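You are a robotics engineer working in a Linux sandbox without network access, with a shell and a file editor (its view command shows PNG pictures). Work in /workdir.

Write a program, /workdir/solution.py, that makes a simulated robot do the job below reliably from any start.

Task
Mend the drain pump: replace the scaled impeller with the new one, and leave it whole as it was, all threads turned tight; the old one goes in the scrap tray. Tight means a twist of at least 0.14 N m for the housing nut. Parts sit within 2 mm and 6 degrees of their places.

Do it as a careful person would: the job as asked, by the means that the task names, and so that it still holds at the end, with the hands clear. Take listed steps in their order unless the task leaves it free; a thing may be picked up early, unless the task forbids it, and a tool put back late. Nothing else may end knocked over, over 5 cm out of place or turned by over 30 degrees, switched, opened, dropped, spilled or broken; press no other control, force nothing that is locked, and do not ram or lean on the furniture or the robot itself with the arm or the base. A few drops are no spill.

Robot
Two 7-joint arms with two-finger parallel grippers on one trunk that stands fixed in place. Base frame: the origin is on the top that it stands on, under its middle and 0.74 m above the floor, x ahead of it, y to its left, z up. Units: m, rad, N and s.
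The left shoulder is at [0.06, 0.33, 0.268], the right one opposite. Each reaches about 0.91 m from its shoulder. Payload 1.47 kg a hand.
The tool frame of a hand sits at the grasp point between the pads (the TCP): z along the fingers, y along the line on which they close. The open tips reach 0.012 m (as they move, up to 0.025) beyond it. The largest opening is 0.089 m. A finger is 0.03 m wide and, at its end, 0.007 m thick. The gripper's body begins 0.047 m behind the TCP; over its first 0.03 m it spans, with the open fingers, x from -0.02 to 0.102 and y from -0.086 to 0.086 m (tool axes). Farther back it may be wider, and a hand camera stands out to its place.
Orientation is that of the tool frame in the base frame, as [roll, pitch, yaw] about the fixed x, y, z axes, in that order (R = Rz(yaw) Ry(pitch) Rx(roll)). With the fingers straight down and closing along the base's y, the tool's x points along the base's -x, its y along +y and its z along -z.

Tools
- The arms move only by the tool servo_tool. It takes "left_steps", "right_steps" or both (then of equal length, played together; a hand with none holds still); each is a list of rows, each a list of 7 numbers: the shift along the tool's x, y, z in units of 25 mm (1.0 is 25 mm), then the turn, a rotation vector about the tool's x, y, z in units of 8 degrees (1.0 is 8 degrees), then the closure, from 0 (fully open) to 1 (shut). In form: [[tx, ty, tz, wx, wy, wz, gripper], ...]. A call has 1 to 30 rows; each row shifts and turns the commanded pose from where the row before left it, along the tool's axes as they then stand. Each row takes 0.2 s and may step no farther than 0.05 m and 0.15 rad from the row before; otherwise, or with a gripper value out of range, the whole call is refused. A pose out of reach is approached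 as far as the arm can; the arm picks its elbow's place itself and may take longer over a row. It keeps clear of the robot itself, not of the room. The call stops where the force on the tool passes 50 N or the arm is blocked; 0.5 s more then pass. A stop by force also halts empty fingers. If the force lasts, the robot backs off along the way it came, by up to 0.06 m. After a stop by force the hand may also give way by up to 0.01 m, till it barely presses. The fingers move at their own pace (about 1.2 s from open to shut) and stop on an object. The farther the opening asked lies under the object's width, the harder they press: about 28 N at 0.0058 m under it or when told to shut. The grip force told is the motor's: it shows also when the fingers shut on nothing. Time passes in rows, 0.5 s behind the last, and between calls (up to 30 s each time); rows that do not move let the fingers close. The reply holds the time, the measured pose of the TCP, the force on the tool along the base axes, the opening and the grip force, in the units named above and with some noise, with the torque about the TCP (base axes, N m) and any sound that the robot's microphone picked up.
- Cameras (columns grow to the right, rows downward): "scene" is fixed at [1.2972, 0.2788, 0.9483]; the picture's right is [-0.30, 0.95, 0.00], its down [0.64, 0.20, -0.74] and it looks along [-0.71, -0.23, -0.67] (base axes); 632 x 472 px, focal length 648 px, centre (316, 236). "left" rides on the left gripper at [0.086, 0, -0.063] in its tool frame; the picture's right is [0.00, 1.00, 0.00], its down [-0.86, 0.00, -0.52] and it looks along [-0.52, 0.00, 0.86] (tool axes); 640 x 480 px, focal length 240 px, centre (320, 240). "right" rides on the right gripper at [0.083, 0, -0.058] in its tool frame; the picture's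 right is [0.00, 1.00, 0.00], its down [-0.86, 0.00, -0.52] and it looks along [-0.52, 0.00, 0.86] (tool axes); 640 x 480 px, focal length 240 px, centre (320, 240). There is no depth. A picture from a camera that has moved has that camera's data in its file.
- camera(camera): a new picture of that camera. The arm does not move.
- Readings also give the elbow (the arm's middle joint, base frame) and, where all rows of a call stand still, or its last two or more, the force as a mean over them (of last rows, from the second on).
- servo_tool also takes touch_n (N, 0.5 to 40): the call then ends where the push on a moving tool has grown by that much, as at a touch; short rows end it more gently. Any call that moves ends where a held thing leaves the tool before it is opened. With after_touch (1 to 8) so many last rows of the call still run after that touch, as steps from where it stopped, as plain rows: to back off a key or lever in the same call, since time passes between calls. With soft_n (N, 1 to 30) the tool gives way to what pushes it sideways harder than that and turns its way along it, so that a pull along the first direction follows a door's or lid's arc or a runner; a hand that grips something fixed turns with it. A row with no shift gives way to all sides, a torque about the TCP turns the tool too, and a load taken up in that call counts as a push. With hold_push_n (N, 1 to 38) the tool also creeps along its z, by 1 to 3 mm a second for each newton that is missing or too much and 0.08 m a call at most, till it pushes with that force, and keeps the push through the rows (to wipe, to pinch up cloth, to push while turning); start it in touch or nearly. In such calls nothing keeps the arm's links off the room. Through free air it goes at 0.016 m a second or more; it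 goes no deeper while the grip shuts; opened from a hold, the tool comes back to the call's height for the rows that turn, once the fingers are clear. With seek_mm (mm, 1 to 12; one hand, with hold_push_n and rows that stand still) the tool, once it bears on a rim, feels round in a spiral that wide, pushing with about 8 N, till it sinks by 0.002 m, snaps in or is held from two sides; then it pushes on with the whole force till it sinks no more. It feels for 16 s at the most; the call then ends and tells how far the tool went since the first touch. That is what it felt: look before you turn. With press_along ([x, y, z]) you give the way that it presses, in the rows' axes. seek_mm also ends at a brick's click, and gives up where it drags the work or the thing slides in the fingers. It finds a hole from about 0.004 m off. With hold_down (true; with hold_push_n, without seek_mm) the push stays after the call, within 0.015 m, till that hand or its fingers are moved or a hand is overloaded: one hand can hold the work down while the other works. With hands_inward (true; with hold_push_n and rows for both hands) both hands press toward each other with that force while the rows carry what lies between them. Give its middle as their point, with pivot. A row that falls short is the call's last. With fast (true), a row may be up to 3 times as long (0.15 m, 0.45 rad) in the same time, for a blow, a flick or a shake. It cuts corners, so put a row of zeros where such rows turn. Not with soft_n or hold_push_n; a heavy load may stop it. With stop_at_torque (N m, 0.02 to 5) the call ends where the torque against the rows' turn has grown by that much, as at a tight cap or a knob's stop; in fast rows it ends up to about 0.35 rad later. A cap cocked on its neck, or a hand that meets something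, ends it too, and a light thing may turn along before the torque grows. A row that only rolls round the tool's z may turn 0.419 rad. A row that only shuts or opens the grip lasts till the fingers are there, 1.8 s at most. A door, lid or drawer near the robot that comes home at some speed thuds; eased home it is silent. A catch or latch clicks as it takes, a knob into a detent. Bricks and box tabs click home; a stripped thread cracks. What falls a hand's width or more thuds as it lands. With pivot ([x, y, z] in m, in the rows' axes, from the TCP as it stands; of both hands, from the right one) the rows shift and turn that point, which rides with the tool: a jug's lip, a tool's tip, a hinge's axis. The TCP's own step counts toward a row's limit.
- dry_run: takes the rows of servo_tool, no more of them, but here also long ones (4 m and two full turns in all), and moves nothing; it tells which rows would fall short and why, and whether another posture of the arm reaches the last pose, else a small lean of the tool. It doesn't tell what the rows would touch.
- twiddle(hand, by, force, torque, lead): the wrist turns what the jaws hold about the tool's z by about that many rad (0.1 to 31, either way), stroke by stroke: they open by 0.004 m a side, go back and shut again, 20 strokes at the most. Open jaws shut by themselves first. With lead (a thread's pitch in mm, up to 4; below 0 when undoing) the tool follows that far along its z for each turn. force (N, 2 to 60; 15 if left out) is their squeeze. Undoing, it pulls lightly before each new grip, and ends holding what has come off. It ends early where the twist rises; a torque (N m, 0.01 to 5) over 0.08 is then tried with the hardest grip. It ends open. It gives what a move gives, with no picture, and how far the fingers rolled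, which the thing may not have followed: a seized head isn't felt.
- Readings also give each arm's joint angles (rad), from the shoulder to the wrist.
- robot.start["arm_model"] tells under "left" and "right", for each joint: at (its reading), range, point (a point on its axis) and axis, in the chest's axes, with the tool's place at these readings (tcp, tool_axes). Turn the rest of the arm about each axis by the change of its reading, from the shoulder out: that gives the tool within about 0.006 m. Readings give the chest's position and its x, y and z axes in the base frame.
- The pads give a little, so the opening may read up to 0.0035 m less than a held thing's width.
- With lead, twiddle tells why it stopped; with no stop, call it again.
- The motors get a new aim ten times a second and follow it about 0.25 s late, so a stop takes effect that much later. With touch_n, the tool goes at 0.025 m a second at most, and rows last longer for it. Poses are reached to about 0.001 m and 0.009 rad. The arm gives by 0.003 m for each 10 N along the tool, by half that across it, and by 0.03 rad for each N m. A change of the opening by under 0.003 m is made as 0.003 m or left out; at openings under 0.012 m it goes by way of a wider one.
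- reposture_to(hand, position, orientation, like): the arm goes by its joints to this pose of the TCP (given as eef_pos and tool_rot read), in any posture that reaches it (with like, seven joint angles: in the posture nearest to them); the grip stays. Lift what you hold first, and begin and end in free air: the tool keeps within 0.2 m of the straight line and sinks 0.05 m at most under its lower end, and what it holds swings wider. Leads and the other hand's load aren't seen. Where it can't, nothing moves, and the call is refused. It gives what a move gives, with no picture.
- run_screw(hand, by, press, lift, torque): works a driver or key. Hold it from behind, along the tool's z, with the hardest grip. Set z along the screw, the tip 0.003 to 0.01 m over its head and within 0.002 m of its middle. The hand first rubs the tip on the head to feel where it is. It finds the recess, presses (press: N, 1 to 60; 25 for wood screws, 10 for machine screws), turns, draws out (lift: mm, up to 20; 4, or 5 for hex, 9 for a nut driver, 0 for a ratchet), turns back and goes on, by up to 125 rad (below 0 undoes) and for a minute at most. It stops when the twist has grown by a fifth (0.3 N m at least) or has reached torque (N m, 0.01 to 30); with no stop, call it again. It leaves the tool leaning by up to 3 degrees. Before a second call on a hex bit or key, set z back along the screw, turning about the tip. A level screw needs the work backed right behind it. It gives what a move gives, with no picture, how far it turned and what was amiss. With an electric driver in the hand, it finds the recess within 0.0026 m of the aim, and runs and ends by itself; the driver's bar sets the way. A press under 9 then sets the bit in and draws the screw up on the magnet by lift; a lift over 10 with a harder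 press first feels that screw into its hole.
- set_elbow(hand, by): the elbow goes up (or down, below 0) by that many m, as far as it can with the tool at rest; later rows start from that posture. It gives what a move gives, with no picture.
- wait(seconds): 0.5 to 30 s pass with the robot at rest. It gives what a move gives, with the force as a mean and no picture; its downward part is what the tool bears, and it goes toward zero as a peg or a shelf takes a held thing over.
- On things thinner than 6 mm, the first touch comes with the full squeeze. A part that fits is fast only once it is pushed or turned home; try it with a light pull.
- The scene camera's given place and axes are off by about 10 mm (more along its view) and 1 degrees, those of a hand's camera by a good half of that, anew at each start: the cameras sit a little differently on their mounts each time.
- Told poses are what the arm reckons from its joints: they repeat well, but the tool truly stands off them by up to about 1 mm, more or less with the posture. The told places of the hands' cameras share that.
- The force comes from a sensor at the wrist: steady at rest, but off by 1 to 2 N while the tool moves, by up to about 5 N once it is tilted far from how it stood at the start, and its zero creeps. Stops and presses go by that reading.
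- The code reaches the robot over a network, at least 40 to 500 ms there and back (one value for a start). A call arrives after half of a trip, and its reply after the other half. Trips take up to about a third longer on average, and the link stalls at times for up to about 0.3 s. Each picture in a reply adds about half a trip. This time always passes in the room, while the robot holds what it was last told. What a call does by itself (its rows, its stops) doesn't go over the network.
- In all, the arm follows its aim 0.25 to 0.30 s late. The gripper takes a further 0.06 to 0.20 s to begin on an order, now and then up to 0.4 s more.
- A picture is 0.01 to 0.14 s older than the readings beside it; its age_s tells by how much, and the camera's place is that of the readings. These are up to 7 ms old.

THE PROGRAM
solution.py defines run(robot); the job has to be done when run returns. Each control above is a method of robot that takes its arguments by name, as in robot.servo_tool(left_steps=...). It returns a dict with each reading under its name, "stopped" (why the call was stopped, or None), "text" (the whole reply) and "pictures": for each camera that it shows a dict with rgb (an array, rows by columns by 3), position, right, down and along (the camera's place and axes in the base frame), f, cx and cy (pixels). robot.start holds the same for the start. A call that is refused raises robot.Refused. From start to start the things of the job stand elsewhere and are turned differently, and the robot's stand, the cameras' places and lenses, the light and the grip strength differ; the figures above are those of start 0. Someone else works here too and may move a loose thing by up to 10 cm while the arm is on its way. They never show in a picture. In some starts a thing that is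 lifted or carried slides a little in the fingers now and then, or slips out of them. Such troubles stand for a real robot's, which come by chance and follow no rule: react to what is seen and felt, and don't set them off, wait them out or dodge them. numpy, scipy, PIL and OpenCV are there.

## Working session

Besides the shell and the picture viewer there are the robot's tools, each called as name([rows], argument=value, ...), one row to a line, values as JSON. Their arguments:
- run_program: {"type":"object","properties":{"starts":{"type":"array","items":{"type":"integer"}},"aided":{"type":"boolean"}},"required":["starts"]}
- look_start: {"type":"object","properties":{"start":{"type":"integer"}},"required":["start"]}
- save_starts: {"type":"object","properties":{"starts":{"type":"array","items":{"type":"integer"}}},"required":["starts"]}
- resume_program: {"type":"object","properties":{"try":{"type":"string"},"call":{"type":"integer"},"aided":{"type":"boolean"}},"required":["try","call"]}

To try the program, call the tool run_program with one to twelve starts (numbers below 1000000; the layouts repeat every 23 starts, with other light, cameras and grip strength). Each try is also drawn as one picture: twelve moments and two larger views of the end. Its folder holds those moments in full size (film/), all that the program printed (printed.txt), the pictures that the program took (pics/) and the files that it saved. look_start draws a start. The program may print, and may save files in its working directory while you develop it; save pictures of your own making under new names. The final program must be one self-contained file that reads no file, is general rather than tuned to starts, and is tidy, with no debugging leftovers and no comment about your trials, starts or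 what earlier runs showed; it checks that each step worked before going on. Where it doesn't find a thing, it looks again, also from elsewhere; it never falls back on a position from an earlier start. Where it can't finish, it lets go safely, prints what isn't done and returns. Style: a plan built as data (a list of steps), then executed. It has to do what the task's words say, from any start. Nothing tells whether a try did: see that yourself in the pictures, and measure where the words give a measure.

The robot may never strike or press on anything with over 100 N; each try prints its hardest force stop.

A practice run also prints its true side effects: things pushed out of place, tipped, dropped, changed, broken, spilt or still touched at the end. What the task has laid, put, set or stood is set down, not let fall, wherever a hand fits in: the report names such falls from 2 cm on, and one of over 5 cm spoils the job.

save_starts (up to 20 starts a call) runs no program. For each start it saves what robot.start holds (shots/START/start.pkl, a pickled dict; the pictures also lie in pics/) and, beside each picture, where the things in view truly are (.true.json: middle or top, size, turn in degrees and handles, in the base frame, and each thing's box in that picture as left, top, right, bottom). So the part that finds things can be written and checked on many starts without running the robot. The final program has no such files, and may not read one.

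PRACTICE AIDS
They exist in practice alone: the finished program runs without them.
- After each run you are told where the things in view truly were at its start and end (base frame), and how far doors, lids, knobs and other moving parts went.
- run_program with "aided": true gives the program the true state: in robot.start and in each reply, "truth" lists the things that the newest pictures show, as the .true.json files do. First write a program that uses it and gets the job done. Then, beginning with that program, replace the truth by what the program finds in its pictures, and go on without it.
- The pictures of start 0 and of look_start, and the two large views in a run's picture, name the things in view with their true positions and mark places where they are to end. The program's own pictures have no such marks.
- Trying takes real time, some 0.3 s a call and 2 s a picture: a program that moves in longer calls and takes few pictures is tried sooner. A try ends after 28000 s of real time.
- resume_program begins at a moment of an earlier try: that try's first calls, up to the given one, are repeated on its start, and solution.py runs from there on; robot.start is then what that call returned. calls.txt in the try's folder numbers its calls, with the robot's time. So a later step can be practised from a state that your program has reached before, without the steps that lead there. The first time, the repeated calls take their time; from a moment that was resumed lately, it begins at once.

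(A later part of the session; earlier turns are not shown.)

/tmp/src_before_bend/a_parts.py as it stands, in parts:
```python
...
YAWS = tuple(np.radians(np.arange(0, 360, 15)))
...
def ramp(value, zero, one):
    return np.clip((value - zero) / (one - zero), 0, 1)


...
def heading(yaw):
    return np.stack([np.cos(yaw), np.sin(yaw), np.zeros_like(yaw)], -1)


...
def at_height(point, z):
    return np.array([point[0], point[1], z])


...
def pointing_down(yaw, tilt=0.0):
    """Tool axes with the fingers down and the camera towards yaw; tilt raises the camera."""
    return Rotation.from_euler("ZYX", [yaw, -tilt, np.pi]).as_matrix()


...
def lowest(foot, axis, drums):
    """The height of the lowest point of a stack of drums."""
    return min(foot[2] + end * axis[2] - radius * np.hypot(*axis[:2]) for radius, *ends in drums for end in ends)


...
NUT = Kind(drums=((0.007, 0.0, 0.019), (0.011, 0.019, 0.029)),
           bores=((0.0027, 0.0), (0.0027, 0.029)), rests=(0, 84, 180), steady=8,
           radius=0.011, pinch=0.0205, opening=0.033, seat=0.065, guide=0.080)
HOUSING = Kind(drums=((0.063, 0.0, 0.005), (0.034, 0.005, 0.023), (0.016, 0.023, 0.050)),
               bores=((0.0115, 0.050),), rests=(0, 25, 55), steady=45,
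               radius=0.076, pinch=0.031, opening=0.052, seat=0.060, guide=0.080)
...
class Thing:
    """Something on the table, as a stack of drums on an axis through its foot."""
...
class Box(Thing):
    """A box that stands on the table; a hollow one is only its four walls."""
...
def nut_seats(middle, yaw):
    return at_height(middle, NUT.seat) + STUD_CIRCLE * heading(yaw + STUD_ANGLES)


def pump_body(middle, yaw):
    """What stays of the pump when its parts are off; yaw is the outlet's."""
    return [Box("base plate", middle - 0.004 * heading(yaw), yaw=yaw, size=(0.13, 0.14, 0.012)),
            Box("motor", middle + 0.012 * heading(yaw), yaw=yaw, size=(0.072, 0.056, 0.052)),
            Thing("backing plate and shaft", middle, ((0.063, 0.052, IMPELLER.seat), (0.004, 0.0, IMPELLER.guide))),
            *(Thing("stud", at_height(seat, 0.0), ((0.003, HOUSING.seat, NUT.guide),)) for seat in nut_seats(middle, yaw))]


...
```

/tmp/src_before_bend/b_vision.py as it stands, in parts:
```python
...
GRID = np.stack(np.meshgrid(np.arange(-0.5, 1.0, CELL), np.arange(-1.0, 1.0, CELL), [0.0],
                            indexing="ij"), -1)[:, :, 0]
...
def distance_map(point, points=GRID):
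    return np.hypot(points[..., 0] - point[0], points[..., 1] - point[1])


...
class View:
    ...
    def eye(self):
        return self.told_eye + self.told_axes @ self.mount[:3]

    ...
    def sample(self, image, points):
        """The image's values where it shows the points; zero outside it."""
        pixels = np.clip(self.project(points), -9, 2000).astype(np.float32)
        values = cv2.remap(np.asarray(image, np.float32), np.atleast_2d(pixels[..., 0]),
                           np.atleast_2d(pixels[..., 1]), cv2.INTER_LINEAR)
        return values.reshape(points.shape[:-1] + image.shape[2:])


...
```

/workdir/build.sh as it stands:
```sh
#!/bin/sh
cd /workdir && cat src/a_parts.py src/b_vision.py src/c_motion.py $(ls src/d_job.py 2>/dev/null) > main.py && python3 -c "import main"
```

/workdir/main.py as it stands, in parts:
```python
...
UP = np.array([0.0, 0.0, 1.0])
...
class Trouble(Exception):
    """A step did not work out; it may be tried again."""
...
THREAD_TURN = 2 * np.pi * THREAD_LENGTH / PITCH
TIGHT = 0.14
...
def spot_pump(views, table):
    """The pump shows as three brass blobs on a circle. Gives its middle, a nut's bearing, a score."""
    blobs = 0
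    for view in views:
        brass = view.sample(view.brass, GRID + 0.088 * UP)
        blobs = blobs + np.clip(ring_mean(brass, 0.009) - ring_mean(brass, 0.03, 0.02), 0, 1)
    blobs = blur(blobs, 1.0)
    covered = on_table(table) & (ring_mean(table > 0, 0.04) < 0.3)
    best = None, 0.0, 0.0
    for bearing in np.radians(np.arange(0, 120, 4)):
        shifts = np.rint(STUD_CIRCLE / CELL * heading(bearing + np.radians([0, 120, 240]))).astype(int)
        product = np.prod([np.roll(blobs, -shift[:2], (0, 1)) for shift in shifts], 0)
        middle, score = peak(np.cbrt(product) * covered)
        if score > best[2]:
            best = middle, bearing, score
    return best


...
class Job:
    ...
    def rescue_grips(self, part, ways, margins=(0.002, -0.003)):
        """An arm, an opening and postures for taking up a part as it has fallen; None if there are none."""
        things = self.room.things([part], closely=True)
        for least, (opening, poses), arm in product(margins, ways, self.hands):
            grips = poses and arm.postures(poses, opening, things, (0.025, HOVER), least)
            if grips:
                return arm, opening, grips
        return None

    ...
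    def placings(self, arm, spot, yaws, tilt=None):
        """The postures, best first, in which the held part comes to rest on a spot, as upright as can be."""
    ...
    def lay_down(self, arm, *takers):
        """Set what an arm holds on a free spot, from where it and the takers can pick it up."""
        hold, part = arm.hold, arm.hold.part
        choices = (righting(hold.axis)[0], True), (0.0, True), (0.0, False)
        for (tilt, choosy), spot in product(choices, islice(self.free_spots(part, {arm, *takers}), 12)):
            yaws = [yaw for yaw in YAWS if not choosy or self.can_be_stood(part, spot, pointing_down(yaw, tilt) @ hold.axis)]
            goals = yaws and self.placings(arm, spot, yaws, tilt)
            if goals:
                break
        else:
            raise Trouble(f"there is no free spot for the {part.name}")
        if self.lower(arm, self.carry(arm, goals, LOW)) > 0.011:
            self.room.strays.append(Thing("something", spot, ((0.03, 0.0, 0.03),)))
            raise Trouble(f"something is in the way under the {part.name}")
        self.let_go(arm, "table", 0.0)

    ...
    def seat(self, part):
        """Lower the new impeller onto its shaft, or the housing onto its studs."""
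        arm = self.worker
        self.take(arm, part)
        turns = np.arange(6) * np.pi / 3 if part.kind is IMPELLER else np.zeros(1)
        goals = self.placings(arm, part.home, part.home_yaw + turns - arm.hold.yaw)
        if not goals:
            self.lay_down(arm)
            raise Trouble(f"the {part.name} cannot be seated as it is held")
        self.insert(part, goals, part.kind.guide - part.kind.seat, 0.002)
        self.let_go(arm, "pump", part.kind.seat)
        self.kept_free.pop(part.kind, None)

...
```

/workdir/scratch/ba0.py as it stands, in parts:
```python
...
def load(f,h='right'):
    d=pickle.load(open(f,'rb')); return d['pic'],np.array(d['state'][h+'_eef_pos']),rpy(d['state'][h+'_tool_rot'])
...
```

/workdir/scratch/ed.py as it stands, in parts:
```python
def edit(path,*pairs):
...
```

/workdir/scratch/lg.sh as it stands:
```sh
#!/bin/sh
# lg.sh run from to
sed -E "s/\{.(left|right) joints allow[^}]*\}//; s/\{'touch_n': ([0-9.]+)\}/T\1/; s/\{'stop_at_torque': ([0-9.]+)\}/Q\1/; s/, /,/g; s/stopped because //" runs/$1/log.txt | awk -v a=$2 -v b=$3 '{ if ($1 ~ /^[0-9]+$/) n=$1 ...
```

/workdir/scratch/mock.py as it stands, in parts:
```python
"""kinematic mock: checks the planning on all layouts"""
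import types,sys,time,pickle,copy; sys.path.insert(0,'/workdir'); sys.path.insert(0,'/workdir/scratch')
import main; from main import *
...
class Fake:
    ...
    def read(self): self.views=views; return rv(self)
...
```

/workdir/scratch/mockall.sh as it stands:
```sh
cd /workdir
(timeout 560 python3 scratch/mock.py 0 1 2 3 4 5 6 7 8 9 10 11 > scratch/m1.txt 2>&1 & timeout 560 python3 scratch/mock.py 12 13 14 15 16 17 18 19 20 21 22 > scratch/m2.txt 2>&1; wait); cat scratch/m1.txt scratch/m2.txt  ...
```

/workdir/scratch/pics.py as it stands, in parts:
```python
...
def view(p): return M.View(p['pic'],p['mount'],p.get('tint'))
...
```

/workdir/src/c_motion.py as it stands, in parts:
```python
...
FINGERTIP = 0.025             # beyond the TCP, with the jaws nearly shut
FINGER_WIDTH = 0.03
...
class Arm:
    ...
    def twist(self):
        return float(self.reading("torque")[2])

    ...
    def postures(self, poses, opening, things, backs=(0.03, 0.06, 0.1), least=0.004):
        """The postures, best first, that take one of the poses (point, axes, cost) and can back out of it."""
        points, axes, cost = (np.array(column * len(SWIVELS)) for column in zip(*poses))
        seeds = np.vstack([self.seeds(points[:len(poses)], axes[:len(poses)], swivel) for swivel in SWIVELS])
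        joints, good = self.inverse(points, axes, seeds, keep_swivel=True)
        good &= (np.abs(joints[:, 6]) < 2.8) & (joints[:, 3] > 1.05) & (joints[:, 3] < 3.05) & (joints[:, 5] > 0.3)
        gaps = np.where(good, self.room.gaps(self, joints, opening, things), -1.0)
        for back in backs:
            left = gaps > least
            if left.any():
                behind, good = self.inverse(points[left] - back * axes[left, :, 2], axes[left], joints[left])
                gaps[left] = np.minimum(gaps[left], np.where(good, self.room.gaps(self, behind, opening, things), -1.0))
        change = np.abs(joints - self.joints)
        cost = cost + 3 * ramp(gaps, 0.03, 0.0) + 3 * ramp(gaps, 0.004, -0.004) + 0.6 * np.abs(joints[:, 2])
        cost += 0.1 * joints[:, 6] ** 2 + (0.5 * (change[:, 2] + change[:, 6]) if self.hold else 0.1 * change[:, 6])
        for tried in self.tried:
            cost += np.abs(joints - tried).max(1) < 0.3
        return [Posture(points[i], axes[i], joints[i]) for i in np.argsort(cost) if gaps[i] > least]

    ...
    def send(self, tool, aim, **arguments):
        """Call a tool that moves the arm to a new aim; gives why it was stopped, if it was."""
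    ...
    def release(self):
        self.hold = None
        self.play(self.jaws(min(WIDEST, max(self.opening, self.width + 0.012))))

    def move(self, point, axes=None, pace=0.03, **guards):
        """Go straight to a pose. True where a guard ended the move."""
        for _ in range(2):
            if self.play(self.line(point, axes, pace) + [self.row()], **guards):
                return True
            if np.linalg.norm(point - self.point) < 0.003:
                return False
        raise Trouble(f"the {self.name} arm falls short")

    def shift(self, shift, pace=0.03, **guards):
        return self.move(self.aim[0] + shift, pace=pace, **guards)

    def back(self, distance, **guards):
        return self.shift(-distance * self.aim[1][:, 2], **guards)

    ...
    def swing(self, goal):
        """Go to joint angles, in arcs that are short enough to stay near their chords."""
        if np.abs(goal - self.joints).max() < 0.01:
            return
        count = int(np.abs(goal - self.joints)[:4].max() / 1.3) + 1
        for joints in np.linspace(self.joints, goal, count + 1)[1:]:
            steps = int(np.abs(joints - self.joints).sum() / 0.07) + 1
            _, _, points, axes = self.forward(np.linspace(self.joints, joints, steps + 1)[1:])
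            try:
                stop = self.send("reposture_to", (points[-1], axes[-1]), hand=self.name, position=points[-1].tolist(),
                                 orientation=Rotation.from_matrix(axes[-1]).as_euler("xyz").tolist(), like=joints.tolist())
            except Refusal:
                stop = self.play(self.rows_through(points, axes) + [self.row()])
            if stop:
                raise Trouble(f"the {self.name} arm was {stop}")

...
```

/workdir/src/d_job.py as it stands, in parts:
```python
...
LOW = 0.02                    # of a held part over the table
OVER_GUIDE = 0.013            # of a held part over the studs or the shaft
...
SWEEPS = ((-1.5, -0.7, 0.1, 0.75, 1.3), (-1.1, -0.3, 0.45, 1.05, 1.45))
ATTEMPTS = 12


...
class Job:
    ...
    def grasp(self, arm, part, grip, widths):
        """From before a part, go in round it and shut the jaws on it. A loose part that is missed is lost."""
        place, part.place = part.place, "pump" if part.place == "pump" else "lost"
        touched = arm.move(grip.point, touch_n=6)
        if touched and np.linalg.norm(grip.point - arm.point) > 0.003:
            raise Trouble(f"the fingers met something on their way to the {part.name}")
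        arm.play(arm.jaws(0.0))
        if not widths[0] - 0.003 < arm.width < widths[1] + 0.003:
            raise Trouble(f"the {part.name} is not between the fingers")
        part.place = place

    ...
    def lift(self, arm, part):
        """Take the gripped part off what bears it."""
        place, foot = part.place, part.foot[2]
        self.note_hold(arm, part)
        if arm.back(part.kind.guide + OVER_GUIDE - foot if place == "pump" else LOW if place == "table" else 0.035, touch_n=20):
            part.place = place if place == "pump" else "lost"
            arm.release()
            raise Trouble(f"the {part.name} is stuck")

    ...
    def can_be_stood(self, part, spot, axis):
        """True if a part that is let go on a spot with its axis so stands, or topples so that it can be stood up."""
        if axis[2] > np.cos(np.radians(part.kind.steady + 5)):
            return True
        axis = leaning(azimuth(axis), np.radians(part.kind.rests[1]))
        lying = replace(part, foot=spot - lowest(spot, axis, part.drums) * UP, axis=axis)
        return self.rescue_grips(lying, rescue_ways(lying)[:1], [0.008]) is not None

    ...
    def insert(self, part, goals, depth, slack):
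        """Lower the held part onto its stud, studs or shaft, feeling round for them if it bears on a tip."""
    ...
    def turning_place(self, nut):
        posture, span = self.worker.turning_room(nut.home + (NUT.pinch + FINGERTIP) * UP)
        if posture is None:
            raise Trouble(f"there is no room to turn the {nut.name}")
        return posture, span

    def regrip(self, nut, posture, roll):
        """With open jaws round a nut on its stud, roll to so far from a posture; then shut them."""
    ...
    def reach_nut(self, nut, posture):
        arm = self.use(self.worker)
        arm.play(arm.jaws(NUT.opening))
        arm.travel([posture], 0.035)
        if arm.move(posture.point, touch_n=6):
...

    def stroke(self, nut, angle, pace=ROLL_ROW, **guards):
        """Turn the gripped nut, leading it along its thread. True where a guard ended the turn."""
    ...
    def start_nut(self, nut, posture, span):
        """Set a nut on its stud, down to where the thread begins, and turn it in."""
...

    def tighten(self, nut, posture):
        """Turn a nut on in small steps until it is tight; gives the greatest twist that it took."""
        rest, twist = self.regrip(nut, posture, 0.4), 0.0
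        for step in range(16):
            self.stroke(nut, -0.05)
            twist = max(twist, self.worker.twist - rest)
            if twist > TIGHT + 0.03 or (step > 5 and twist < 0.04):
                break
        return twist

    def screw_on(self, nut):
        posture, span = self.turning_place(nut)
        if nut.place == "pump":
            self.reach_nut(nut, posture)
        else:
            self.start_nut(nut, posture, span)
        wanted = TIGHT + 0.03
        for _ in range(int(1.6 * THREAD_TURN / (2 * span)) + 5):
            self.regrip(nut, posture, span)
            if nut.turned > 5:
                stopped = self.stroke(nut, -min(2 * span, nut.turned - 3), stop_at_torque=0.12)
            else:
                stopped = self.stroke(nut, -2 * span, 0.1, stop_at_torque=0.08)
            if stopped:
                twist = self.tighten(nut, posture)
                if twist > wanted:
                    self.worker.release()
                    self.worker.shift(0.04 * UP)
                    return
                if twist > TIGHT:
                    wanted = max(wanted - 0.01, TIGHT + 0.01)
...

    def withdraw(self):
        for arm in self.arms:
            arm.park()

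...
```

```bash
cd /workdir; cat > scratch/tight.py <<'E'
import pickle,sys,numpy as np
for run in sys.argv[1:]:
    for rec in pickle.load(open(f'runs/{run}/tight.pkl','rb')):
        print(run,rec['name'],'grip',rec['grip'],'stop at',rec['stop'])
        f=lambda L:' '.join(f"{y:.0f}:{t*100:.0f}" for y,t,w in L)
        for k in ('undo','fine'):
            if k in rec: print('  ',k,f(rec[k]))
        for p in rec['passes']: print('   pass',f(p))
E
python3 scratch/tight.py $(ls runs | grep ^034); sh scratch/lg.sh 034_start302 368 384 260
```

```text
034_start211 first nut grip 20.6 stop at 2.0
   undo 0:-3 0:0 0:6 0:3 0:-4 2:-6 5:-7 8:-9 10:-6 13:-2 16:-3 19:-3 22:-2 25:-3
   fine 28:1 26:1 24:1 21:1 19:2 17:2 15:2 13:3 11:4 9:5 8:10 6:6 5:4 3:14 2:11 0:11
   pass 2:9 1:11 0:10 -1:13 -1:14 -1:2 -1:0 -1:1 -1:4 -1:-2 -1:3 -1:4 -1:10 -1:13 -2:5 -2:10
   pass -2:3 -2:12 -2:16 -2:10 -2:9 -2:14 -3:3 -3:8 -3:0 -3:4 -3:-3 -3:-1 -3:8 -3:9 -3:13 -3:15
   pass -3:1 -3:9 -3:11 -3:10 -4:15 -4:10 -4:-2 -4:6 -4:3 -4:-5 -4:2 -4:-6 -4:3 -4:9 -4:15 -4:13
034_start211 second nut grip 21.2 stop at 1.0
   pass 1:0 1:-5 1:-5 1:9 1:16 0:11 -1:13 -1:2 -2:7 -2:4 -2:0 -2:1 -2:4 -2:-7 -2:4 -2:9
   pass -2:7 -2:5 -2:0 -2:-9 -2:7 -2:11 -2:8 -2:8 -2:6 -2:8 -2:8 -3:6 -2:-5 -2:-2 -2:2 -2:10
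   pass -3:10 -3:-3 -2:4 -2:-2 -2:2 -3:15 -3:21 -3:14 -3:4 -3:11 -3:8 -3:-1 -3:3 -3:3 -3:-6 -3:4
034_start302 first nut grip 23.8 stop at 2.0
   undo 0:-8 2:-8 4:-4 7:-6 10:-8 12:-2 15:-2 18:-3 21:-3 24:-3 27:-2 30:-1 32:-1 35:-3
   fine 28:1 26:0 24:1 22:1 20:0 17:0 15:2 13:0 10:3 8:3 8:5 8:-1 8:-6 8:3 8:1 6:13
   pass 2:-4 2:-3 2:6 2:10 1:13 -1:15 -3:8 -3:10 -4:12 -4:12 -4:6 -4:10 -4:4 -4:2 -4:-1 -4:0
   pass -4:5 -4:-1 -4:3 -4:-3 -4:2 -4:2 -4:8 -4:12 -5:12 -5:7 -5:3 -5:6 -5:1 -5:-5 -5:-2 -5:4
   pass -5:8 -5:9 -5:0 -5:1 -5:-1 -5:8 -5:11 -5:11 -6:10 -6:18 -6:8 -6:12 -6:4 -6:3 -6:-12 -6:4
034_start302 second nut grip 23.7 stop at 8.0
   pass 5:2 2:13 0:5 -2:19 -3:9 -4:19 -4:11 -4:13 -4:2 -4:3 -4:1 -4:3 -4:2 -4:8 -4:13 -4:15
   pass -4:4 -4:-1 -4:6 -5:5 -5:18 -5:16 -5:18 -5:11 -6:3 -6:11 -6:4 -6:4 -6:-4 -6:6 -6:13 -6:10
   pass -6:4 -6:3 -6:3 -6:13 -6:10 -6:14 -7:18 -7:13 -7:15 -7:5 -7:7 -7:3 -7:1 -7:4 -7:10 -7:18
034_start303 first nut grip 22.4 stop at 0.0
   undo 0:-2 0:-7 0:-4 0:-9 1:-15 4:-13 7:0 10:-2 12:-2 15:-2 18:-2 21:-2 24:-2 27:-2
   fine 29:-1 27:-1 24:2 22:0 20:1 17:0 15:2 13:3 11:6 9:-5 7:10 5:11 3:16 2:11 0:11 -1:16
   pass 0:14 0:7 -2:21 -4:22 -5:21 -5:20 -5:19 -5:5 -5:11 -5:13 -5:-3 -5:-3 -5:5 -6:17 -6:13 -6:22
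   pass -6:1 -6:-6 -6:9 -6:8 -7:4 -7:18 -7:17 -7:8 -7:12 -7:9 -7:7 -7:3 -7:-10 -7:8 -8:10 -8:19
   pass -8:0 -8:1 -8:0 -8:13 -8:-1 -8:17 -9:13 -9:15 -9:18 -9:15 -9:13 -9:11 -9:-2 -9:-2 -9:8 -9:21
034_start303 second nut grip 22.8 stop at 1.0
   pass 1:8 1:6 1:-1 1:4 0:7 -2:21 -4:9 -5:15 -5:21 -5:16 -5:16 -5:1 -5:-2 -5:9 -5:5 -5:7
   pass -6:6 -6:3 -6:8 -6:7 -6:-4 -6:8 -6:9 -6:23 -6:6 -7:4 -7:13 -7:1 -7:10 -7:2 -7:-1 -7:2
   pass -7:11 -7:12 -7:4 -7:-1 -7:7 -7:-1 -7:12 -8:10 -8:21 -8:20 -8:19 -8:15 -8:11 -8:6 -8:-1 -8:7
034_start307 first nut grip 23.8 stop at 8.0
   undo 3:1 6:-6 9:2 12:2 15:-2 17:2 20:-1 23:2 26:-1 29:1 32:1 35:-1 38:0 40:1
   fine 27:-1 25:-1 22:-1 20:1 18:-1 16:0 13:1 11:4 8:7 6:6 4:8 2:3 0:9 -1:18 -1:13 -1:10
   pass 5:10 4:-1 4:7 4:3 4:-3 4:5 4:11 2:13 0:18 -2:21 -4:21 -4:12 -4:13 -4:1 -5:4 -5:7
   pass -5:8 -5:21 -5:3 -5:13 -6:4 -6:1 -6:7 -6:7 -6:0 -6:9 -6:17 -6:15 -6:5 -6:16 -7:2 -7:12
   pass -7:6 -7:10 -7:11 -7:5 -7:6 -8:4 -8:3 -8:4 -8:-2 -8:-5 -8:13 -8:11 -8:15 -8:10 -8:7 -8:9
034_start307 second nut grip 23.3 stop at 2.0
   pass 1:9 -1:3 -3:8 -4:11 -4:9 -4:10 -5:14 -5:12 -5:9 -5:-3 -5:0 -5:-1 -5:9 -5:21 -5:19 -5:16
   pass -5:-2 -5:8 -6:14 -6:20 -6:11 -6:6 -6:4 -7:5 -7:11 -7:-1 -7:-3 -7:-8 -7:-1 -7:15 -7:12 -7:14
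   pass -7:-6 -7:-8 -7:12 -7:18 -8:18 -8:19 -8:15 -8:7 -8:14 -8:5 -8:2 -8:-7 -8:1 -8:6 -8:21 -9:15
034_start308 first nut grip 27.6 stop at 2.0
   undo 0:-5 0:0 0:-2 2:-3 4:1 7:6 10:-2 13:-3 16:0 18:0 22:1 24:-2 27:0 30:0
   fine 27:0 25:0 23:1 20:-1 18:1 16:1 14:0 11:1 10:1 10:0 9:-4 8:6 6:0 4:9 3:15 1:16
   pass 2:6 2:3 0:12 -2:22 -4:18 -5:14 -6:23 -6:11 -6:5 -6:2 -6:12 -6:6 -6:2 -6:5 -6:8 -6:7
   pass -7:7 -7:3 -6:3 -6:5 -7:15 -7:17 -7:22 -7:9 -8:17 -8:9 -8:-1 -8:5 -8:9 -8:-5 -8:2 -8:13
   pass -8:11 -8:4 -8:5 -8:3 -8:12 -8:14 -8:15 -9:21 -9:2 -9:15 -9:12 -9:1 -9:5 -9:4 -9:-10 -9:11
034_start308 second nut grip 27.7 stop at 7.0
   pass 4:-3 1:2 -1:11 -1:11 -2:8 -2:12 -2:9 -2:3 -2:-10 -2:5 -2:10 -3:11 -5:9 -6:22 -6:8 -6:18
   pass -6:-1 -6:4 -7:21 -7:19 -7:9 -7:4 -8:10 -8:10 -8:7 -8:2 -8:-10 -8:-2 -8:14 -8:10 -8:10 -8:19
   pass -8:-4 -8:10 -9:7 -9:15 -9:23 -9:17 -10:15 -10:13 -10:2 -10:2 -10:-1 -10:0 -10:6 -10:19 -10:22 -10:9
034_start319 first nut grip 28.4 stop at 9.0
   undo 2:6 5:9 8:-5 11:-4 14:0 17:0 20:-2 23:1 25:-2 28:1 31:-2 34:0 37:1 40:-1
   fine 28:0 25:1 23:2 21:1 18:0 16:2 14:1 11:-2 9:7 7:-9 5:4 3:-1 1:13 -1:15 -3:23 -4:11
   pass 6:9 3:-1 0:6 -2:20 -2:9 -2:6 -2:3 -2:-5 -2:0 -2:8 -2:12 -3:20 -4:11 -6:17 -6:17 -6:11
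   pass -6:3 -6:10 -7:17 -7:7 -7:15 -7:21 -8:16 -8:0 -8:10 -8:4 -8:1 -8:5 -8:9 -8:7 -8:17 -9:17
   pass -9:3 -9:8 -9:17 -9:14 -9:12 -9:22 -10:9 -10:5 -10:2 -10:6 -10:1 -10:-8 -10:8 -10:10 -10:12 -10:20
034_start319 second nut grip 28.1 stop at 6.0
   pass 4:-2 3:13 3:3 3:-4 3:-2 3:10 1:13 0:14 -2:12 -4:7 -6:23 -6:8 -7:10 -7:8 -7:10 -7:3
   pass -7:16 -8:10 -8:9 -8:8 -8:7 -8:1 -8:-1 -8:3 -8:2 -8:13 -9:19 -9:25 -9:10 -9:7 -10:7 -10:10
   pass -10:4 -10:14 -10:13 -11:13 -11:17 -11:8 -11:5 -11:8 -11:5 -11:3 -11:12 -11:16 -11:21 -12:22 -12:4 -12:17
368 camera right
369 t530 r servo 4r dz0.0 roll0.05 g1.00  p [0.0936,0.202,0.111] q [1.66,0.35,-0.17,1.94,0.08,0.85,2.84] F [2.7,0.4,-0.4] Tz 0.02 w 0.0216 24.2   
370 camera right
371 t532 r servo 4r dz0.0 roll0.05 g1.00  p [0.0937,0.2017,0.1111] q [1.67,0.35,-0.18,1.95,0.08,0.85,2.88] F [1.9,1.8,-0.8] Tz 0.08 w 0.0212 23.9   
372 camera right
373 t534 r servo 4r dz0.0 roll0.05 g1.00  p [0.0937,0.2019,0.1112] q [1.68,0.35,-0.18,1.95,0.08,0.85,2.93] F [2.3,0.1,-0.3] Tz 0.16 w 0.0216 24.1   
374 camera right
375 t537 r servo 1r dz0.0 roll0.00 g0.62  p [0.0931,0.2012,0.1108] q [1.68,0.35,-0.18,1.95,0.08,0.85,2.94] F [0.0,0.5,-0.3] Tz -0.01 w 0.0336 0.1   
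376 t538 r servo 3r dz-40.0 roll0.00 g0.62  p [0.0931,0.2014,0.1469] q [1.68,0.3,-0.18,1.92,0.06,0.94,2.95] F [-0.3,0.3,-0.5] Tz -0.02 w 0.0336 0.0   
377 t540 r servo 2r dz0.0 roll0.00 g0.62  p [0.0932,0.2014,0.1471] q [1.68,0.3,-0.18,1.91,0.06,0.94,2.95] F [-0.2,0.4,-0.3] Tz -0.02 w 0.0336 0.0   
##   the right arm falls short
378 t541 r servo 1r dz0.0 roll0.00 g0.63  p [0.0932,0.2014,0.1472] q [1.68,0.3,-0.18,1.91,0.06,0.94,2.95] F [-0.2,0.5,-0.4] Tz -0.02 w 0.0336 0.0   
379 t542 r servo 2r dz-29.6 roll0.00 g0.63  p [0.0929,0.2013,0.1769] q [1.68,0.26,-0.18,1.87,0.05,1.01,2.95] F [0.0,0.4,-0.3] Tz -0.01 w 0.0336 0.0   
380 t544 r servo 2r dz0.0 roll0.00 g0.63  p [0.0928,0.2014,0.1767] q [1.68,0.26,-0.18,1.87,0.05,1.01,2.95] F [-0.1,0.4,0.0] Tz -0.01 w 0.0336 0.0   
##   the right arm falls short
381 t545 r servo 1r dz0.0 roll0.00 g0.63  p [0.0928,0.2014,0.1767] q [1.68,0.26,-0.18,1.87,0.05,1.01,2.95] F [-0.1,0.2,0.0] Tz -0.01 w 0.0336 0.1   
382 t546 r servo 2r dz0.0 roll0.00 g0.63  p [0.0928,0.2014,0.1767] q [1.68,0.26,-0.18,1.87,0.05,1.01,2.95] F [0.0,0.5,-0.2] Tz -0.01 w 0.0336 0.0   
383 t548 r servo 2r dz0.0 roll0.00 g0.63  p [0.0928,0.2014,0.1767] q [1.68,0.26,-0.18,1.87,0.05,1.01,2.95] F [0.0,0.4,-0.2] Tz -0.01 w 0.0336 0.1   
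##   the right arm falls short
384 t549 r servo 1r dz0.0 roll0.00 g0.63  p [0.0928,0.2014,0.1767] q [1.68,0.26,-0.18,1.87,0.05,1.01,2.95] F [0.0,0.3,-0.2] Tz -0.01 w 0.0336 0.2   
```

```bash
cd /workdir; grep -il "crack\|sound\|heard" runs/034*/log.txt; cat > /tmp/e.py <<'E'
import sys; sys.path.insert(0,'/workdir/scratch')
from ed import edit
edit('src/c_motion.py',
('''            if np.linalg.norm(point - self.point) < 0.003:
                return False
''','''            if np.linalg.norm(point - self.point) < 0.003:
                return False
            self.aim = self.point, self.axes
'''))
edit('src/d_job.py',
('    def tighten(self, nut, posture):','    def withdraw(self):','''    def tighten(self, nut, posture):
        """Turn a seated nut on in small steps; gives in how many of them it took more than a tight twist."""
        rest, twists = self.regrip(nut, posture, 0.4), []
        while len(twists) < 7 or (len(twists) < 16 and max(twists) > 0.04):
            self.stroke(nut, -0.05)
            twists.append(self.worker.twist - rest)
        return sum(twist > TIGHT + 0.01 for twist in twists)

    def screw_on(self, nut):
        posture, span = self.turning_place(nut)
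        if nut.place == "pump":
            self.reach_nut(nut, posture)
        else:
            self.start_nut(nut, posture, span)
        firm = 0
        for _ in range(int(1.6 * THREAD_TURN / (2 * span)) + 5):
            self.regrip(nut, posture, span)
            if nut.turned > 5:
                stopped = self.stroke(nut, -min(2 * span, nut.turned - 3), stop_at_torque=0.12)
            else:
                stopped = self.stroke(nut, -2 * span, 0.1, stop_at_torque=0.08)
            firm += self.tighten(nut, posture) if stopped else 0
            if firm >= FIRM_STEPS:
                break
        if not firm:
            raise Trouble(f"the {nut.name} does not come tight")
        self.worker.release()
        self.worker.shift(0.04 * UP)

'''),
("ATTEMPTS = 12\n","FIRM_STEPS = 5                # the twist wavers as the fingers slide over a nut's flats, so it is read this often\nATTEMPTS = 12\n"))
E
python3 /tmp/e.py && ./build.sh && timeout 500 python3 scratch/mock.py 3 12 | cut -c1-150; sh scratch/lg.sh 031_start302 400 700 170 | grep -A100 "screw the second nut on" | tail -42 | head -30
```

```text
3 right [0.27, 0.28] spans [2.4, 0.4, 2.4] 3 t 1396 calls 648 cpu 17 leafgap 0.079 ~ rvta[ 0.16 -0.12] ~ rvta[0.21 0.21] ~ rvta[ 0.21 -0.09] r^hou ~ r
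12 left [0.31, 0.25] spans [2.4, 2.4, 2.4] 3 t 908 calls 361 cpu 13 leafgap 0.097 ~ lvta[ 0.32 -0.04] ~ lvta[0.32 0.02] ~ lvta[ 0.09 -0.17] l^hou ~ lv
512 t1222 r servo 6r dz0.2 roll1.00 g1.00 Q0.12 p [0.0936,0.2014,0.1105] q [2.39,0.57,-0.99,1.92,0.58,0.96,2.71] F [0.7,2.4,-0.6] Tz 0.01 w 0.022 24.0   
513 t1224 r servo 6r dz-0.2 roll-1.00 g0.63  p [0.0932,0.2004,0.1108] q [2.24,0.47,-0.81,1.94,0.43,0.91,1.8] F [-0.6,0.0,-0.6] Tz -0.02 w 0.0328 0.0   
514 t1226 r servo 1r dz0.0 roll0.00 g1.00  p [0.0932,0.2004,0.1108] q [2.24,0.48,-0.81,1.94,0.44,0.91,1.8] F [-0.3,0.2,-0.7] Tz -0.01 w 0.022 24.1   
515 t1228 r servo 6r dz0.2 roll1.00 g1.00 Q0.12 p [0.0937,0.2007,0.1106] q [2.38,0.57,-0.99,1.93,0.58,0.96,2.71] F [1.6,-1.4,-0.8] Tz -0.03 w 0.022 24.3   
516 t1230 r servo 6r dz-0.2 roll-1.00 g0.63  p [0.0927,0.2011,0.1106] q [2.24,0.48,-0.81,1.94,0.43,0.91,1.8] F [-0.8,0.0,-0.6] Tz -0.01 w 0.0332 0.1   
517 t1232 r servo 1r dz0.0 roll0.00 g1.00  p [0.0926,0.2008,0.1106] q [2.24,0.48,-0.81,1.94,0.43,0.91,1.8] F [-1.4,-1.4,-0.5] Tz -0.01 w 0.022 23.9   
518 t1234 r servo 6r dz0.2 roll1.00 g1.00 Q0.12 p [0.0937,0.2011,0.1103] q [2.38,0.56,-0.98,1.93,0.58,0.96,2.71] F [0.6,2.6,-0.5] Tz 0.01 w 0.022 24.1   
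519 t1236 r servo 6r dz-0.2 roll-1.00 g0.63  p [0.0924,0.2008,0.1109] q [2.24,0.47,-0.8,1.94,0.42,0.9,1.81] F [-0.4,-0.2,-0.6] Tz -0.02 w 0.0332 0.0   
520 t1238 r servo 1r dz0.0 roll0.00 g1.00  p [0.0926,0.201,0.1108] q [2.24,0.47,-0.8,1.94,0.42,0.9,1.81] F [-0.5,0.1,-0.1] Tz -0.02 w 0.022 24.2   
521 t1240 r servo 6r dz0.2 roll1.00 g1.00 Q0.12 p [0.0936,0.2013,0.1108] q [2.38,0.56,-0.98,1.93,0.57,0.95,2.72] F [1.2,3.2,-0.5] Tz 0.01 w 0.022 23.9   
522 t1242 r servo 6r dz-0.2 roll-1.00 g0.63  p [0.0926,0.2006,0.1104] q [2.24,0.47,-0.81,1.95,0.43,0.9,1.8] F [-0.4,-0.1,-0.6] Tz -0.02 w 0.0332 0.0   
523 t1244 r servo 1r dz0.0 roll0.00 g1.00  p [0.0928,0.2007,0.1104] q [2.24,0.47,-0.81,1.94,0.43,0.9,1.8] F [-0.3,-0.2,-0.2] Tz -0.02 w 0.022 23.4   
524 t1246 r servo 6r dz0.2 roll1.00 g1.00 Q0.12 p [0.0935,0.2011,0.1103] q [2.39,0.57,-0.99,1.93,0.58,0.95,2.71] F [1.1,3.2,-0.5] Tz 0.01 w 0.022 23.3   
525 t1249 r servo 6r dz-0.2 roll-1.00 g0.63  p [0.0931,0.2007,0.1105] q [2.24,0.48,-0.81,1.94,0.43,0.91,1.8] F [-0.4,0.0,-0.6] Tz -0.02 w 0.0328 0.0   
526 t1250 r servo 1r dz0.0 roll0.00 g1.00  p [0.093,0.2006,0.1107] q [2.24,0.48,-0.81,1.94,0.43,0.91,1.8] F [-1.1,-1.3,-0.4] Tz -0.03 w 0.0216 24.2   
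527 t1253 r servo 6r dz0.2 roll1.00 g1.00 Q0.12 p [0.0937,0.201,0.1105] q [2.38,0.57,-0.98,1.92,0.57,0.96,2.72] F [1.7,-1.1,-0.6] Tz -0.03 w 0.0216 24.1   
528 t1255 r servo 6r dz-0.2 roll-1.00 g0.63  p [0.0932,0.2009,0.1105] q [2.24,0.47,-0.8,1.94,0.43,0.91,1.81] F [-0.3,0.1,-0.5] Tz -0.01 w 0.0328 0.0   
529 t1257 r servo 1r dz0.0 roll0.00 g1.00  p [0.0928,0.2006,0.1105] q [2.24,0.47,-0.8,1.94,0.43,0.91,1.81] F [-1.0,-1.3,-0.6] Tz -0.02 w 0.0216 23.6   
530 t1259 r servo 6r dz0.2 roll1.00 g1.00 Q0.12 p [0.0938,0.2009,0.1104] q [2.38,0.57,-0.99,1.92,0.58,0.96,2.71] F [0.1,-0.4,-0.7] Tz -0.03 w 0.0216 23.8   
531 t1262 r servo 6r dz-0.2 roll-1.00 g0.63  p [0.0934,0.2006,0.1106] q [2.24,0.48,-0.81,1.94,0.43,0.91,1.8] F [-0.5,-0.1,-0.8] Tz -0.01 w 0.0328 0.0   
532 t1263 r servo 1r dz0.0 roll0.00 g1.00  p [0.0932,0.2005,0.1106] q [2.24,0.48,-0.81,1.94,0.43,0.91,1.8] F [-1.1,-1.4,-0.5] Tz 0.0 w 0.0212 23.8   
533 t1265 r servo 6r dz0.2 roll1.00 g1.00 Q0.12 p [0.0938,0.2006,0.1105] q [2.38,0.56,-0.98,1.92,0.57,0.96,2.71] F [1.7,-1.2,-0.7] Tz -0.04 w 0.0212 23.3   
534 t1268 r servo 6r dz-0.2 roll-1.00 g0.63  p [0.0929,0.2004,0.1105] q [2.23,0.47,-0.8,1.94,0.42,0.9,1.81] F [-0.5,-0.2,-0.6] Tz -0.01 w 0.0328 0.0   
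535 t1270 r servo 1r dz0.0 roll0.00 g1.00  p [0.0931,0.2006,0.1106] q [2.23,0.47,-0.8,1.94,0.42,0.91,1.81] F [-0.4,-0.2,-0.6] Tz 0.0 w 0.0212 23.9   
536 t1272 r servo 6r dz0.2 roll1.00 g1.00 Q0.12 p [0.0936,0.201,0.1105] q [2.38,0.57,-0.98,1.92,0.57,0.96,2.71] F [1.5,-1.1,-0.3] Tz -0.01 w 0.0212 24.0   
537 t1274 r servo 6r dz-0.2 roll-1.00 g0.63  p [0.0931,0.2006,0.1106] q [2.23,0.47,-0.8,1.94,0.43,0.91,1.81] F [-0.2,-0.4,-0.6] Tz -0.02 w 0.0328 0.0   
538 t1276 r servo 1r dz0.0 roll0.00 g1.00  p [0.0931,0.2004,0.1106] q [2.23,0.47,-0.8,1.94,0.43,0.91,1.81] F [-0.6,-1.2,-0.3] Tz -0.01 w 0.0216 24.2   
539 t1278 r servo 6r dz0.2 roll1.00 g1.00 Q0.12 p [0.0936,0.2008,0.1104] q [2.38,0.57,-0.99,1.92,0.58,0.96,2.71] F [1.7,-1.5,-0.7] Tz -0.03 w 0.0216 24.2   
540 t1280 r servo 6r dz-0.2 roll-1.00 g0.63  p [0.0924,0.201,0.1102] q [2.24,0.48,-0.8,1.94,0.43,0.91,1.81] F [-0.3,-0.2,-0.7] Tz -0.02 w 0.0328 0.0   
541 t1282 r servo 1r dz0.0 roll0.00 g1.00  p [0.0923,0.2009,0.1102] q [2.24,0.48,-0.8,1.94,0.43,0.91,1.81] F [-0.5,-0.6,-0.6] Tz -0.01 w 0.0216 24.4   
```

```bash
cd /workdir; cat > /tmp/e.py <<'E'
import sys; sys.path.insert(0,'/workdir/scratch')
from ed import edit
edit('src/b_vision.py',("product = np.prod(","threefold = np.prod("),("np.cbrt(product)","np.cbrt(threefold)"))
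edit('src/c_motion.py',
('''can back out of it."""
        points, axes, cost =''','''can back out of it."""
        if not poses:
            return []
        points, axes, cost ='''))
edit('src/d_job.py',("grips = poses and arm.postures(","grips = arm.postures("),("goals = yaws and self.placings(","goals = self.placings("))
E
python3 /tmp/e.py && ./build.sh; awk 'length>120{print FILENAME":"FNR": "$0}' src/*.py; python3 - <<'E'
import ast,re,collections
s=open('/workdir/main.py').read(); t=ast.parse(s)
cnt=collections.Counter(re.findall(r'[A-Za-z_]\w*',s))
print('used once:',sorted({getattr(n,'name',None) or getattr(n,'id',None) or getattr(n,'attr',None) or getattr(n,'arg',None) for n in ast.walk(t) if isinstance(n,(ast.FunctionDef,ast.ClassDef,ast.arg)) or (isinstance(n,(ast.Name,ast.Attribute)) and isinstance(n.ctx,ast.Store))}&{k for k,v in cnt.items() if v==1}))
for f in ast.walk(t):
    if isinstance(f,ast.FunctionDef):
        st={n.id for n in ast.walk(f) if isinstance(n,ast.Name) and isinstance(n.ctx,ast.Store)}|{a.arg for a in f.args.args}
        ld={n.id for n in ast.walk(f) if isinstance(n,ast.Name) and isinstance(n.ctx,ast.Load)}
        if st-ld-{'_','self'}: print(f.name,st-ld-{'_','self'})
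E
grep -n "open(\|truth\|pickle\|import os" main.py
```

```text
src/a_parts.py:218:             *(Thing("stud", at_height(seat, 0.0), ((0.003, HOUSING.seat, NUT.guide),)) for seat in nut_seats(middle, yaw))]
src/b_vision.py:92:         return self.grey * ramp(self.light, -0.6, -0.1) * ramp(self.warmth + 0.06 * self.light - self.tint, -0.12, -0.06)
src/b_vision.py:296:     left, top, right = (view.sample(view.light, tops + aside * heading(yaws + np.pi / 2)) for aside in (-0.002, 0, 0.002))
src/c_motion.py:210:             step = np.linalg.solve(rates @ rates.swapaxes(1, 2) + 1e-4 * np.eye(len(free)), rates @ error[..., None])[..., 0]
src/c_motion.py:383:                                  orientation=Rotation.from_matrix(axes[-1]).as_euler("xyz").tolist(), like=joints.tolist())
src/d_job.py:301:         if arm.back(part.kind.guide + OVER_GUIDE - foot if place == "pump" else LOW if place == "table" else 0.035, touch_n=20):
src/d_job.py:387:         cost = distance_map(part.home) + 0.1 * ramp(space, needed + 0.012, needed) + 0.3 * ramp(GRID[..., 0], 0.1, -0.05)
src/d_job.py:408:             bottom = min(lowest(foot, axis, hold.part.drums), FINGERTIP * axes[2, 2] - FINGER_WIDTH / 2 * abs(axes[2, 0]))
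src/d_job.py:426:             yaws = [yaw for yaw in YAWS if not choosy or self.can_be_stood(part, spot, pointing_down(yaw, tilt) @ hold.axis)]
used once: []
```

```bash
cd /workdir; cat > /tmp/e.py <<'E'
import sys; sys.path.insert(0,'/workdir/scratch')
from ed import edit
edit('src/a_parts.py',
('''    return [Box("base plate"''','''    studs = [Thing("stud", at_height(seat, 0.0), ((0.003, HOUSING.seat, NUT.guide),))
             for seat in nut_seats(middle, yaw)]
    return [Box("base plate"'''),
('''*(Thing("stud", at_height(seat, 0.0), ((0.003, HOUSING.seat, NUT.guide),)) for seat in nut_seats(middle, yaw))]''','*studs]'))
edit('src/b_vision.py',
('''        return self.grey * ramp(self.light, -0.6, -0.1) * ramp(self.warmth + 0.06 * self.light - self.tint, -0.12, -0.06)
''','''        warmer = self.warmth + 0.06 * self.light - self.tint
        return self.grey * ramp(self.light, -0.6, -0.1) * ramp(warmer, -0.12, -0.06)
'''),
('''    left, top, right = (view.sample(view.light, tops + aside * heading(yaws + np.pi / 2)) for aside in (-0.002, 0, 0.002))
''','''    across = 0.002 * heading(yaws + np.pi / 2)
    left, top, right = (view.sample(view.light, tops + side * across) for side in (-1, 0, 1))
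'''))
edit('src/c_motion.py',
('''            step = np.linalg.solve(rates @ rates.swapaxes(1, 2) + 1e-4 * np.eye(len(free)), rates @ error[..., None])[..., 0]
''','''            damped = rates @ rates.swapaxes(1, 2) + 1e-4 * np.eye(len(free))
            step = np.linalg.solve(damped, rates @ error[..., None])[..., 0]
'''),
('''            try:
                stop = self.send("reposture_to"''','''            angles = Rotation.from_matrix(axes[-1]).as_euler("xyz")
            try:
                stop = self.send("reposture_to"'''),
('''orientation=Rotation.from_matrix(axes[-1]).as_euler("xyz").tolist(), like''','''orientation=angles.tolist(), like'''))
edit('src/d_job.py',
('''        place, foot = part.place, part.foot[2]
''','''        place = part.place
        rise = {"pump": part.kind.guide + OVER_GUIDE - part.foot[2], "table": LOW, "fallen": 0.035}[place]
'''),
('''arm.back(part.kind.guide + OVER_GUIDE - foot if place == "pump" else LOW if place == "table" else 0.035, touch_n=20)''','arm.back(rise, touch_n=20)'),
('''        cost = distance_map(part.home) + 0.1 * ramp(space, needed + 0.012, needed) + 0.3 * ramp(GRID[..., 0], 0.1, -0.05)
        cost += 0.15 * ramp(inland, 0.18, 0.05) + 0.2 * ramp(inland, 0.06, 0.04)
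''','''        cost = distance_map(part.home) + 0.1 * ramp(space, needed + 0.012, needed)
        cost += 0.3 * ramp(GRID[..., 0], 0.1, -0.05) + 0.15 * ramp(inland, 0.18, 0.05) + 0.2 * ramp(inland, 0.06, 0.04)
'''),
('''            bottom = min(lowest(foot, axis, hold.part.drums), FINGERTIP * axes[2, 2] - FINGER_WIDTH / 2 * abs(axes[2, 0]))
''','''            fingers = FINGERTIP * axes[2, 2] - FINGER_WIDTH / 2 * abs(axes[2, 0])
            bottom = min(lowest(foot, axis, hold.part.drums), fingers)
'''),
('''            yaws = [yaw for yaw in YAWS if not choosy or self.can_be_stood(part, spot, pointing_down(yaw, tilt) @ hold.axis)]
''','''            yaws = [yaw for yaw in YAWS
                    if not choosy or self.can_be_stood(part, spot, pointing_down(yaw, tilt) @ hold.axis)]
'''))
E
python3 /tmp/e.py && ./build.sh; awk 'length>120{print FILENAME":"FNR": "$0}' src/*.py; grep -n '"tray"' src/d_job.py
```

```text
510:            part.place = "tray"
520:        self.let_go(arm, "tray", TRAY_FLOOR)
```

```bash
cd /workdir; sed -i 's/"table": LOW, "fallen": 0.035}\[place\]/"table": LOW}.get(place, 0.035)/' src/d_job.py && ./build.sh && sh scratch/mockall.sh 70 | awk '{print $2,$3,$12,$13,$14,$15}' | tr '\n' ';'; cp main.py solution.py; cp main.py /workdir/scratch/v_a.py; python3 -c "print([(s,s%23) for s in (414,416,419,421,424,425,427,428,429,431)])"
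```

```text
0 right 991 calls 388 c;1 right 1250 calls 556 c;2 right 914 calls 363 c;3 right 1396 calls 648 ;4 left 1126 calls 457 c;5 right 1404 calls 648 ;6 right 976 calls 383 c;7 right 979 calls 385 c;8 right 1060 calls 430 ;9 right 1043 calls 405 ;10 right 988 calls 389 c;11 right 1027 calls 401 ;12 left 908 calls 361 c;13 left 1249 calls 560 ;14 left 906 calls 359 c;15 left 1319 calls 589 ;16 left 989 calls 390 c;17 left 921 calls 363 c;18 left 980 calls 388 c;19 left 929 calls 364 cp;20 right 955 calls 373 ;21 left 1262 calls 563 ;22 right 962 calls 376 ;[(414, 0), (416, 2), (419, 5), (421, 7), (424, 10), (425, 11), (427, 13), (428, 14), (429, 15), (431, 17)]
```

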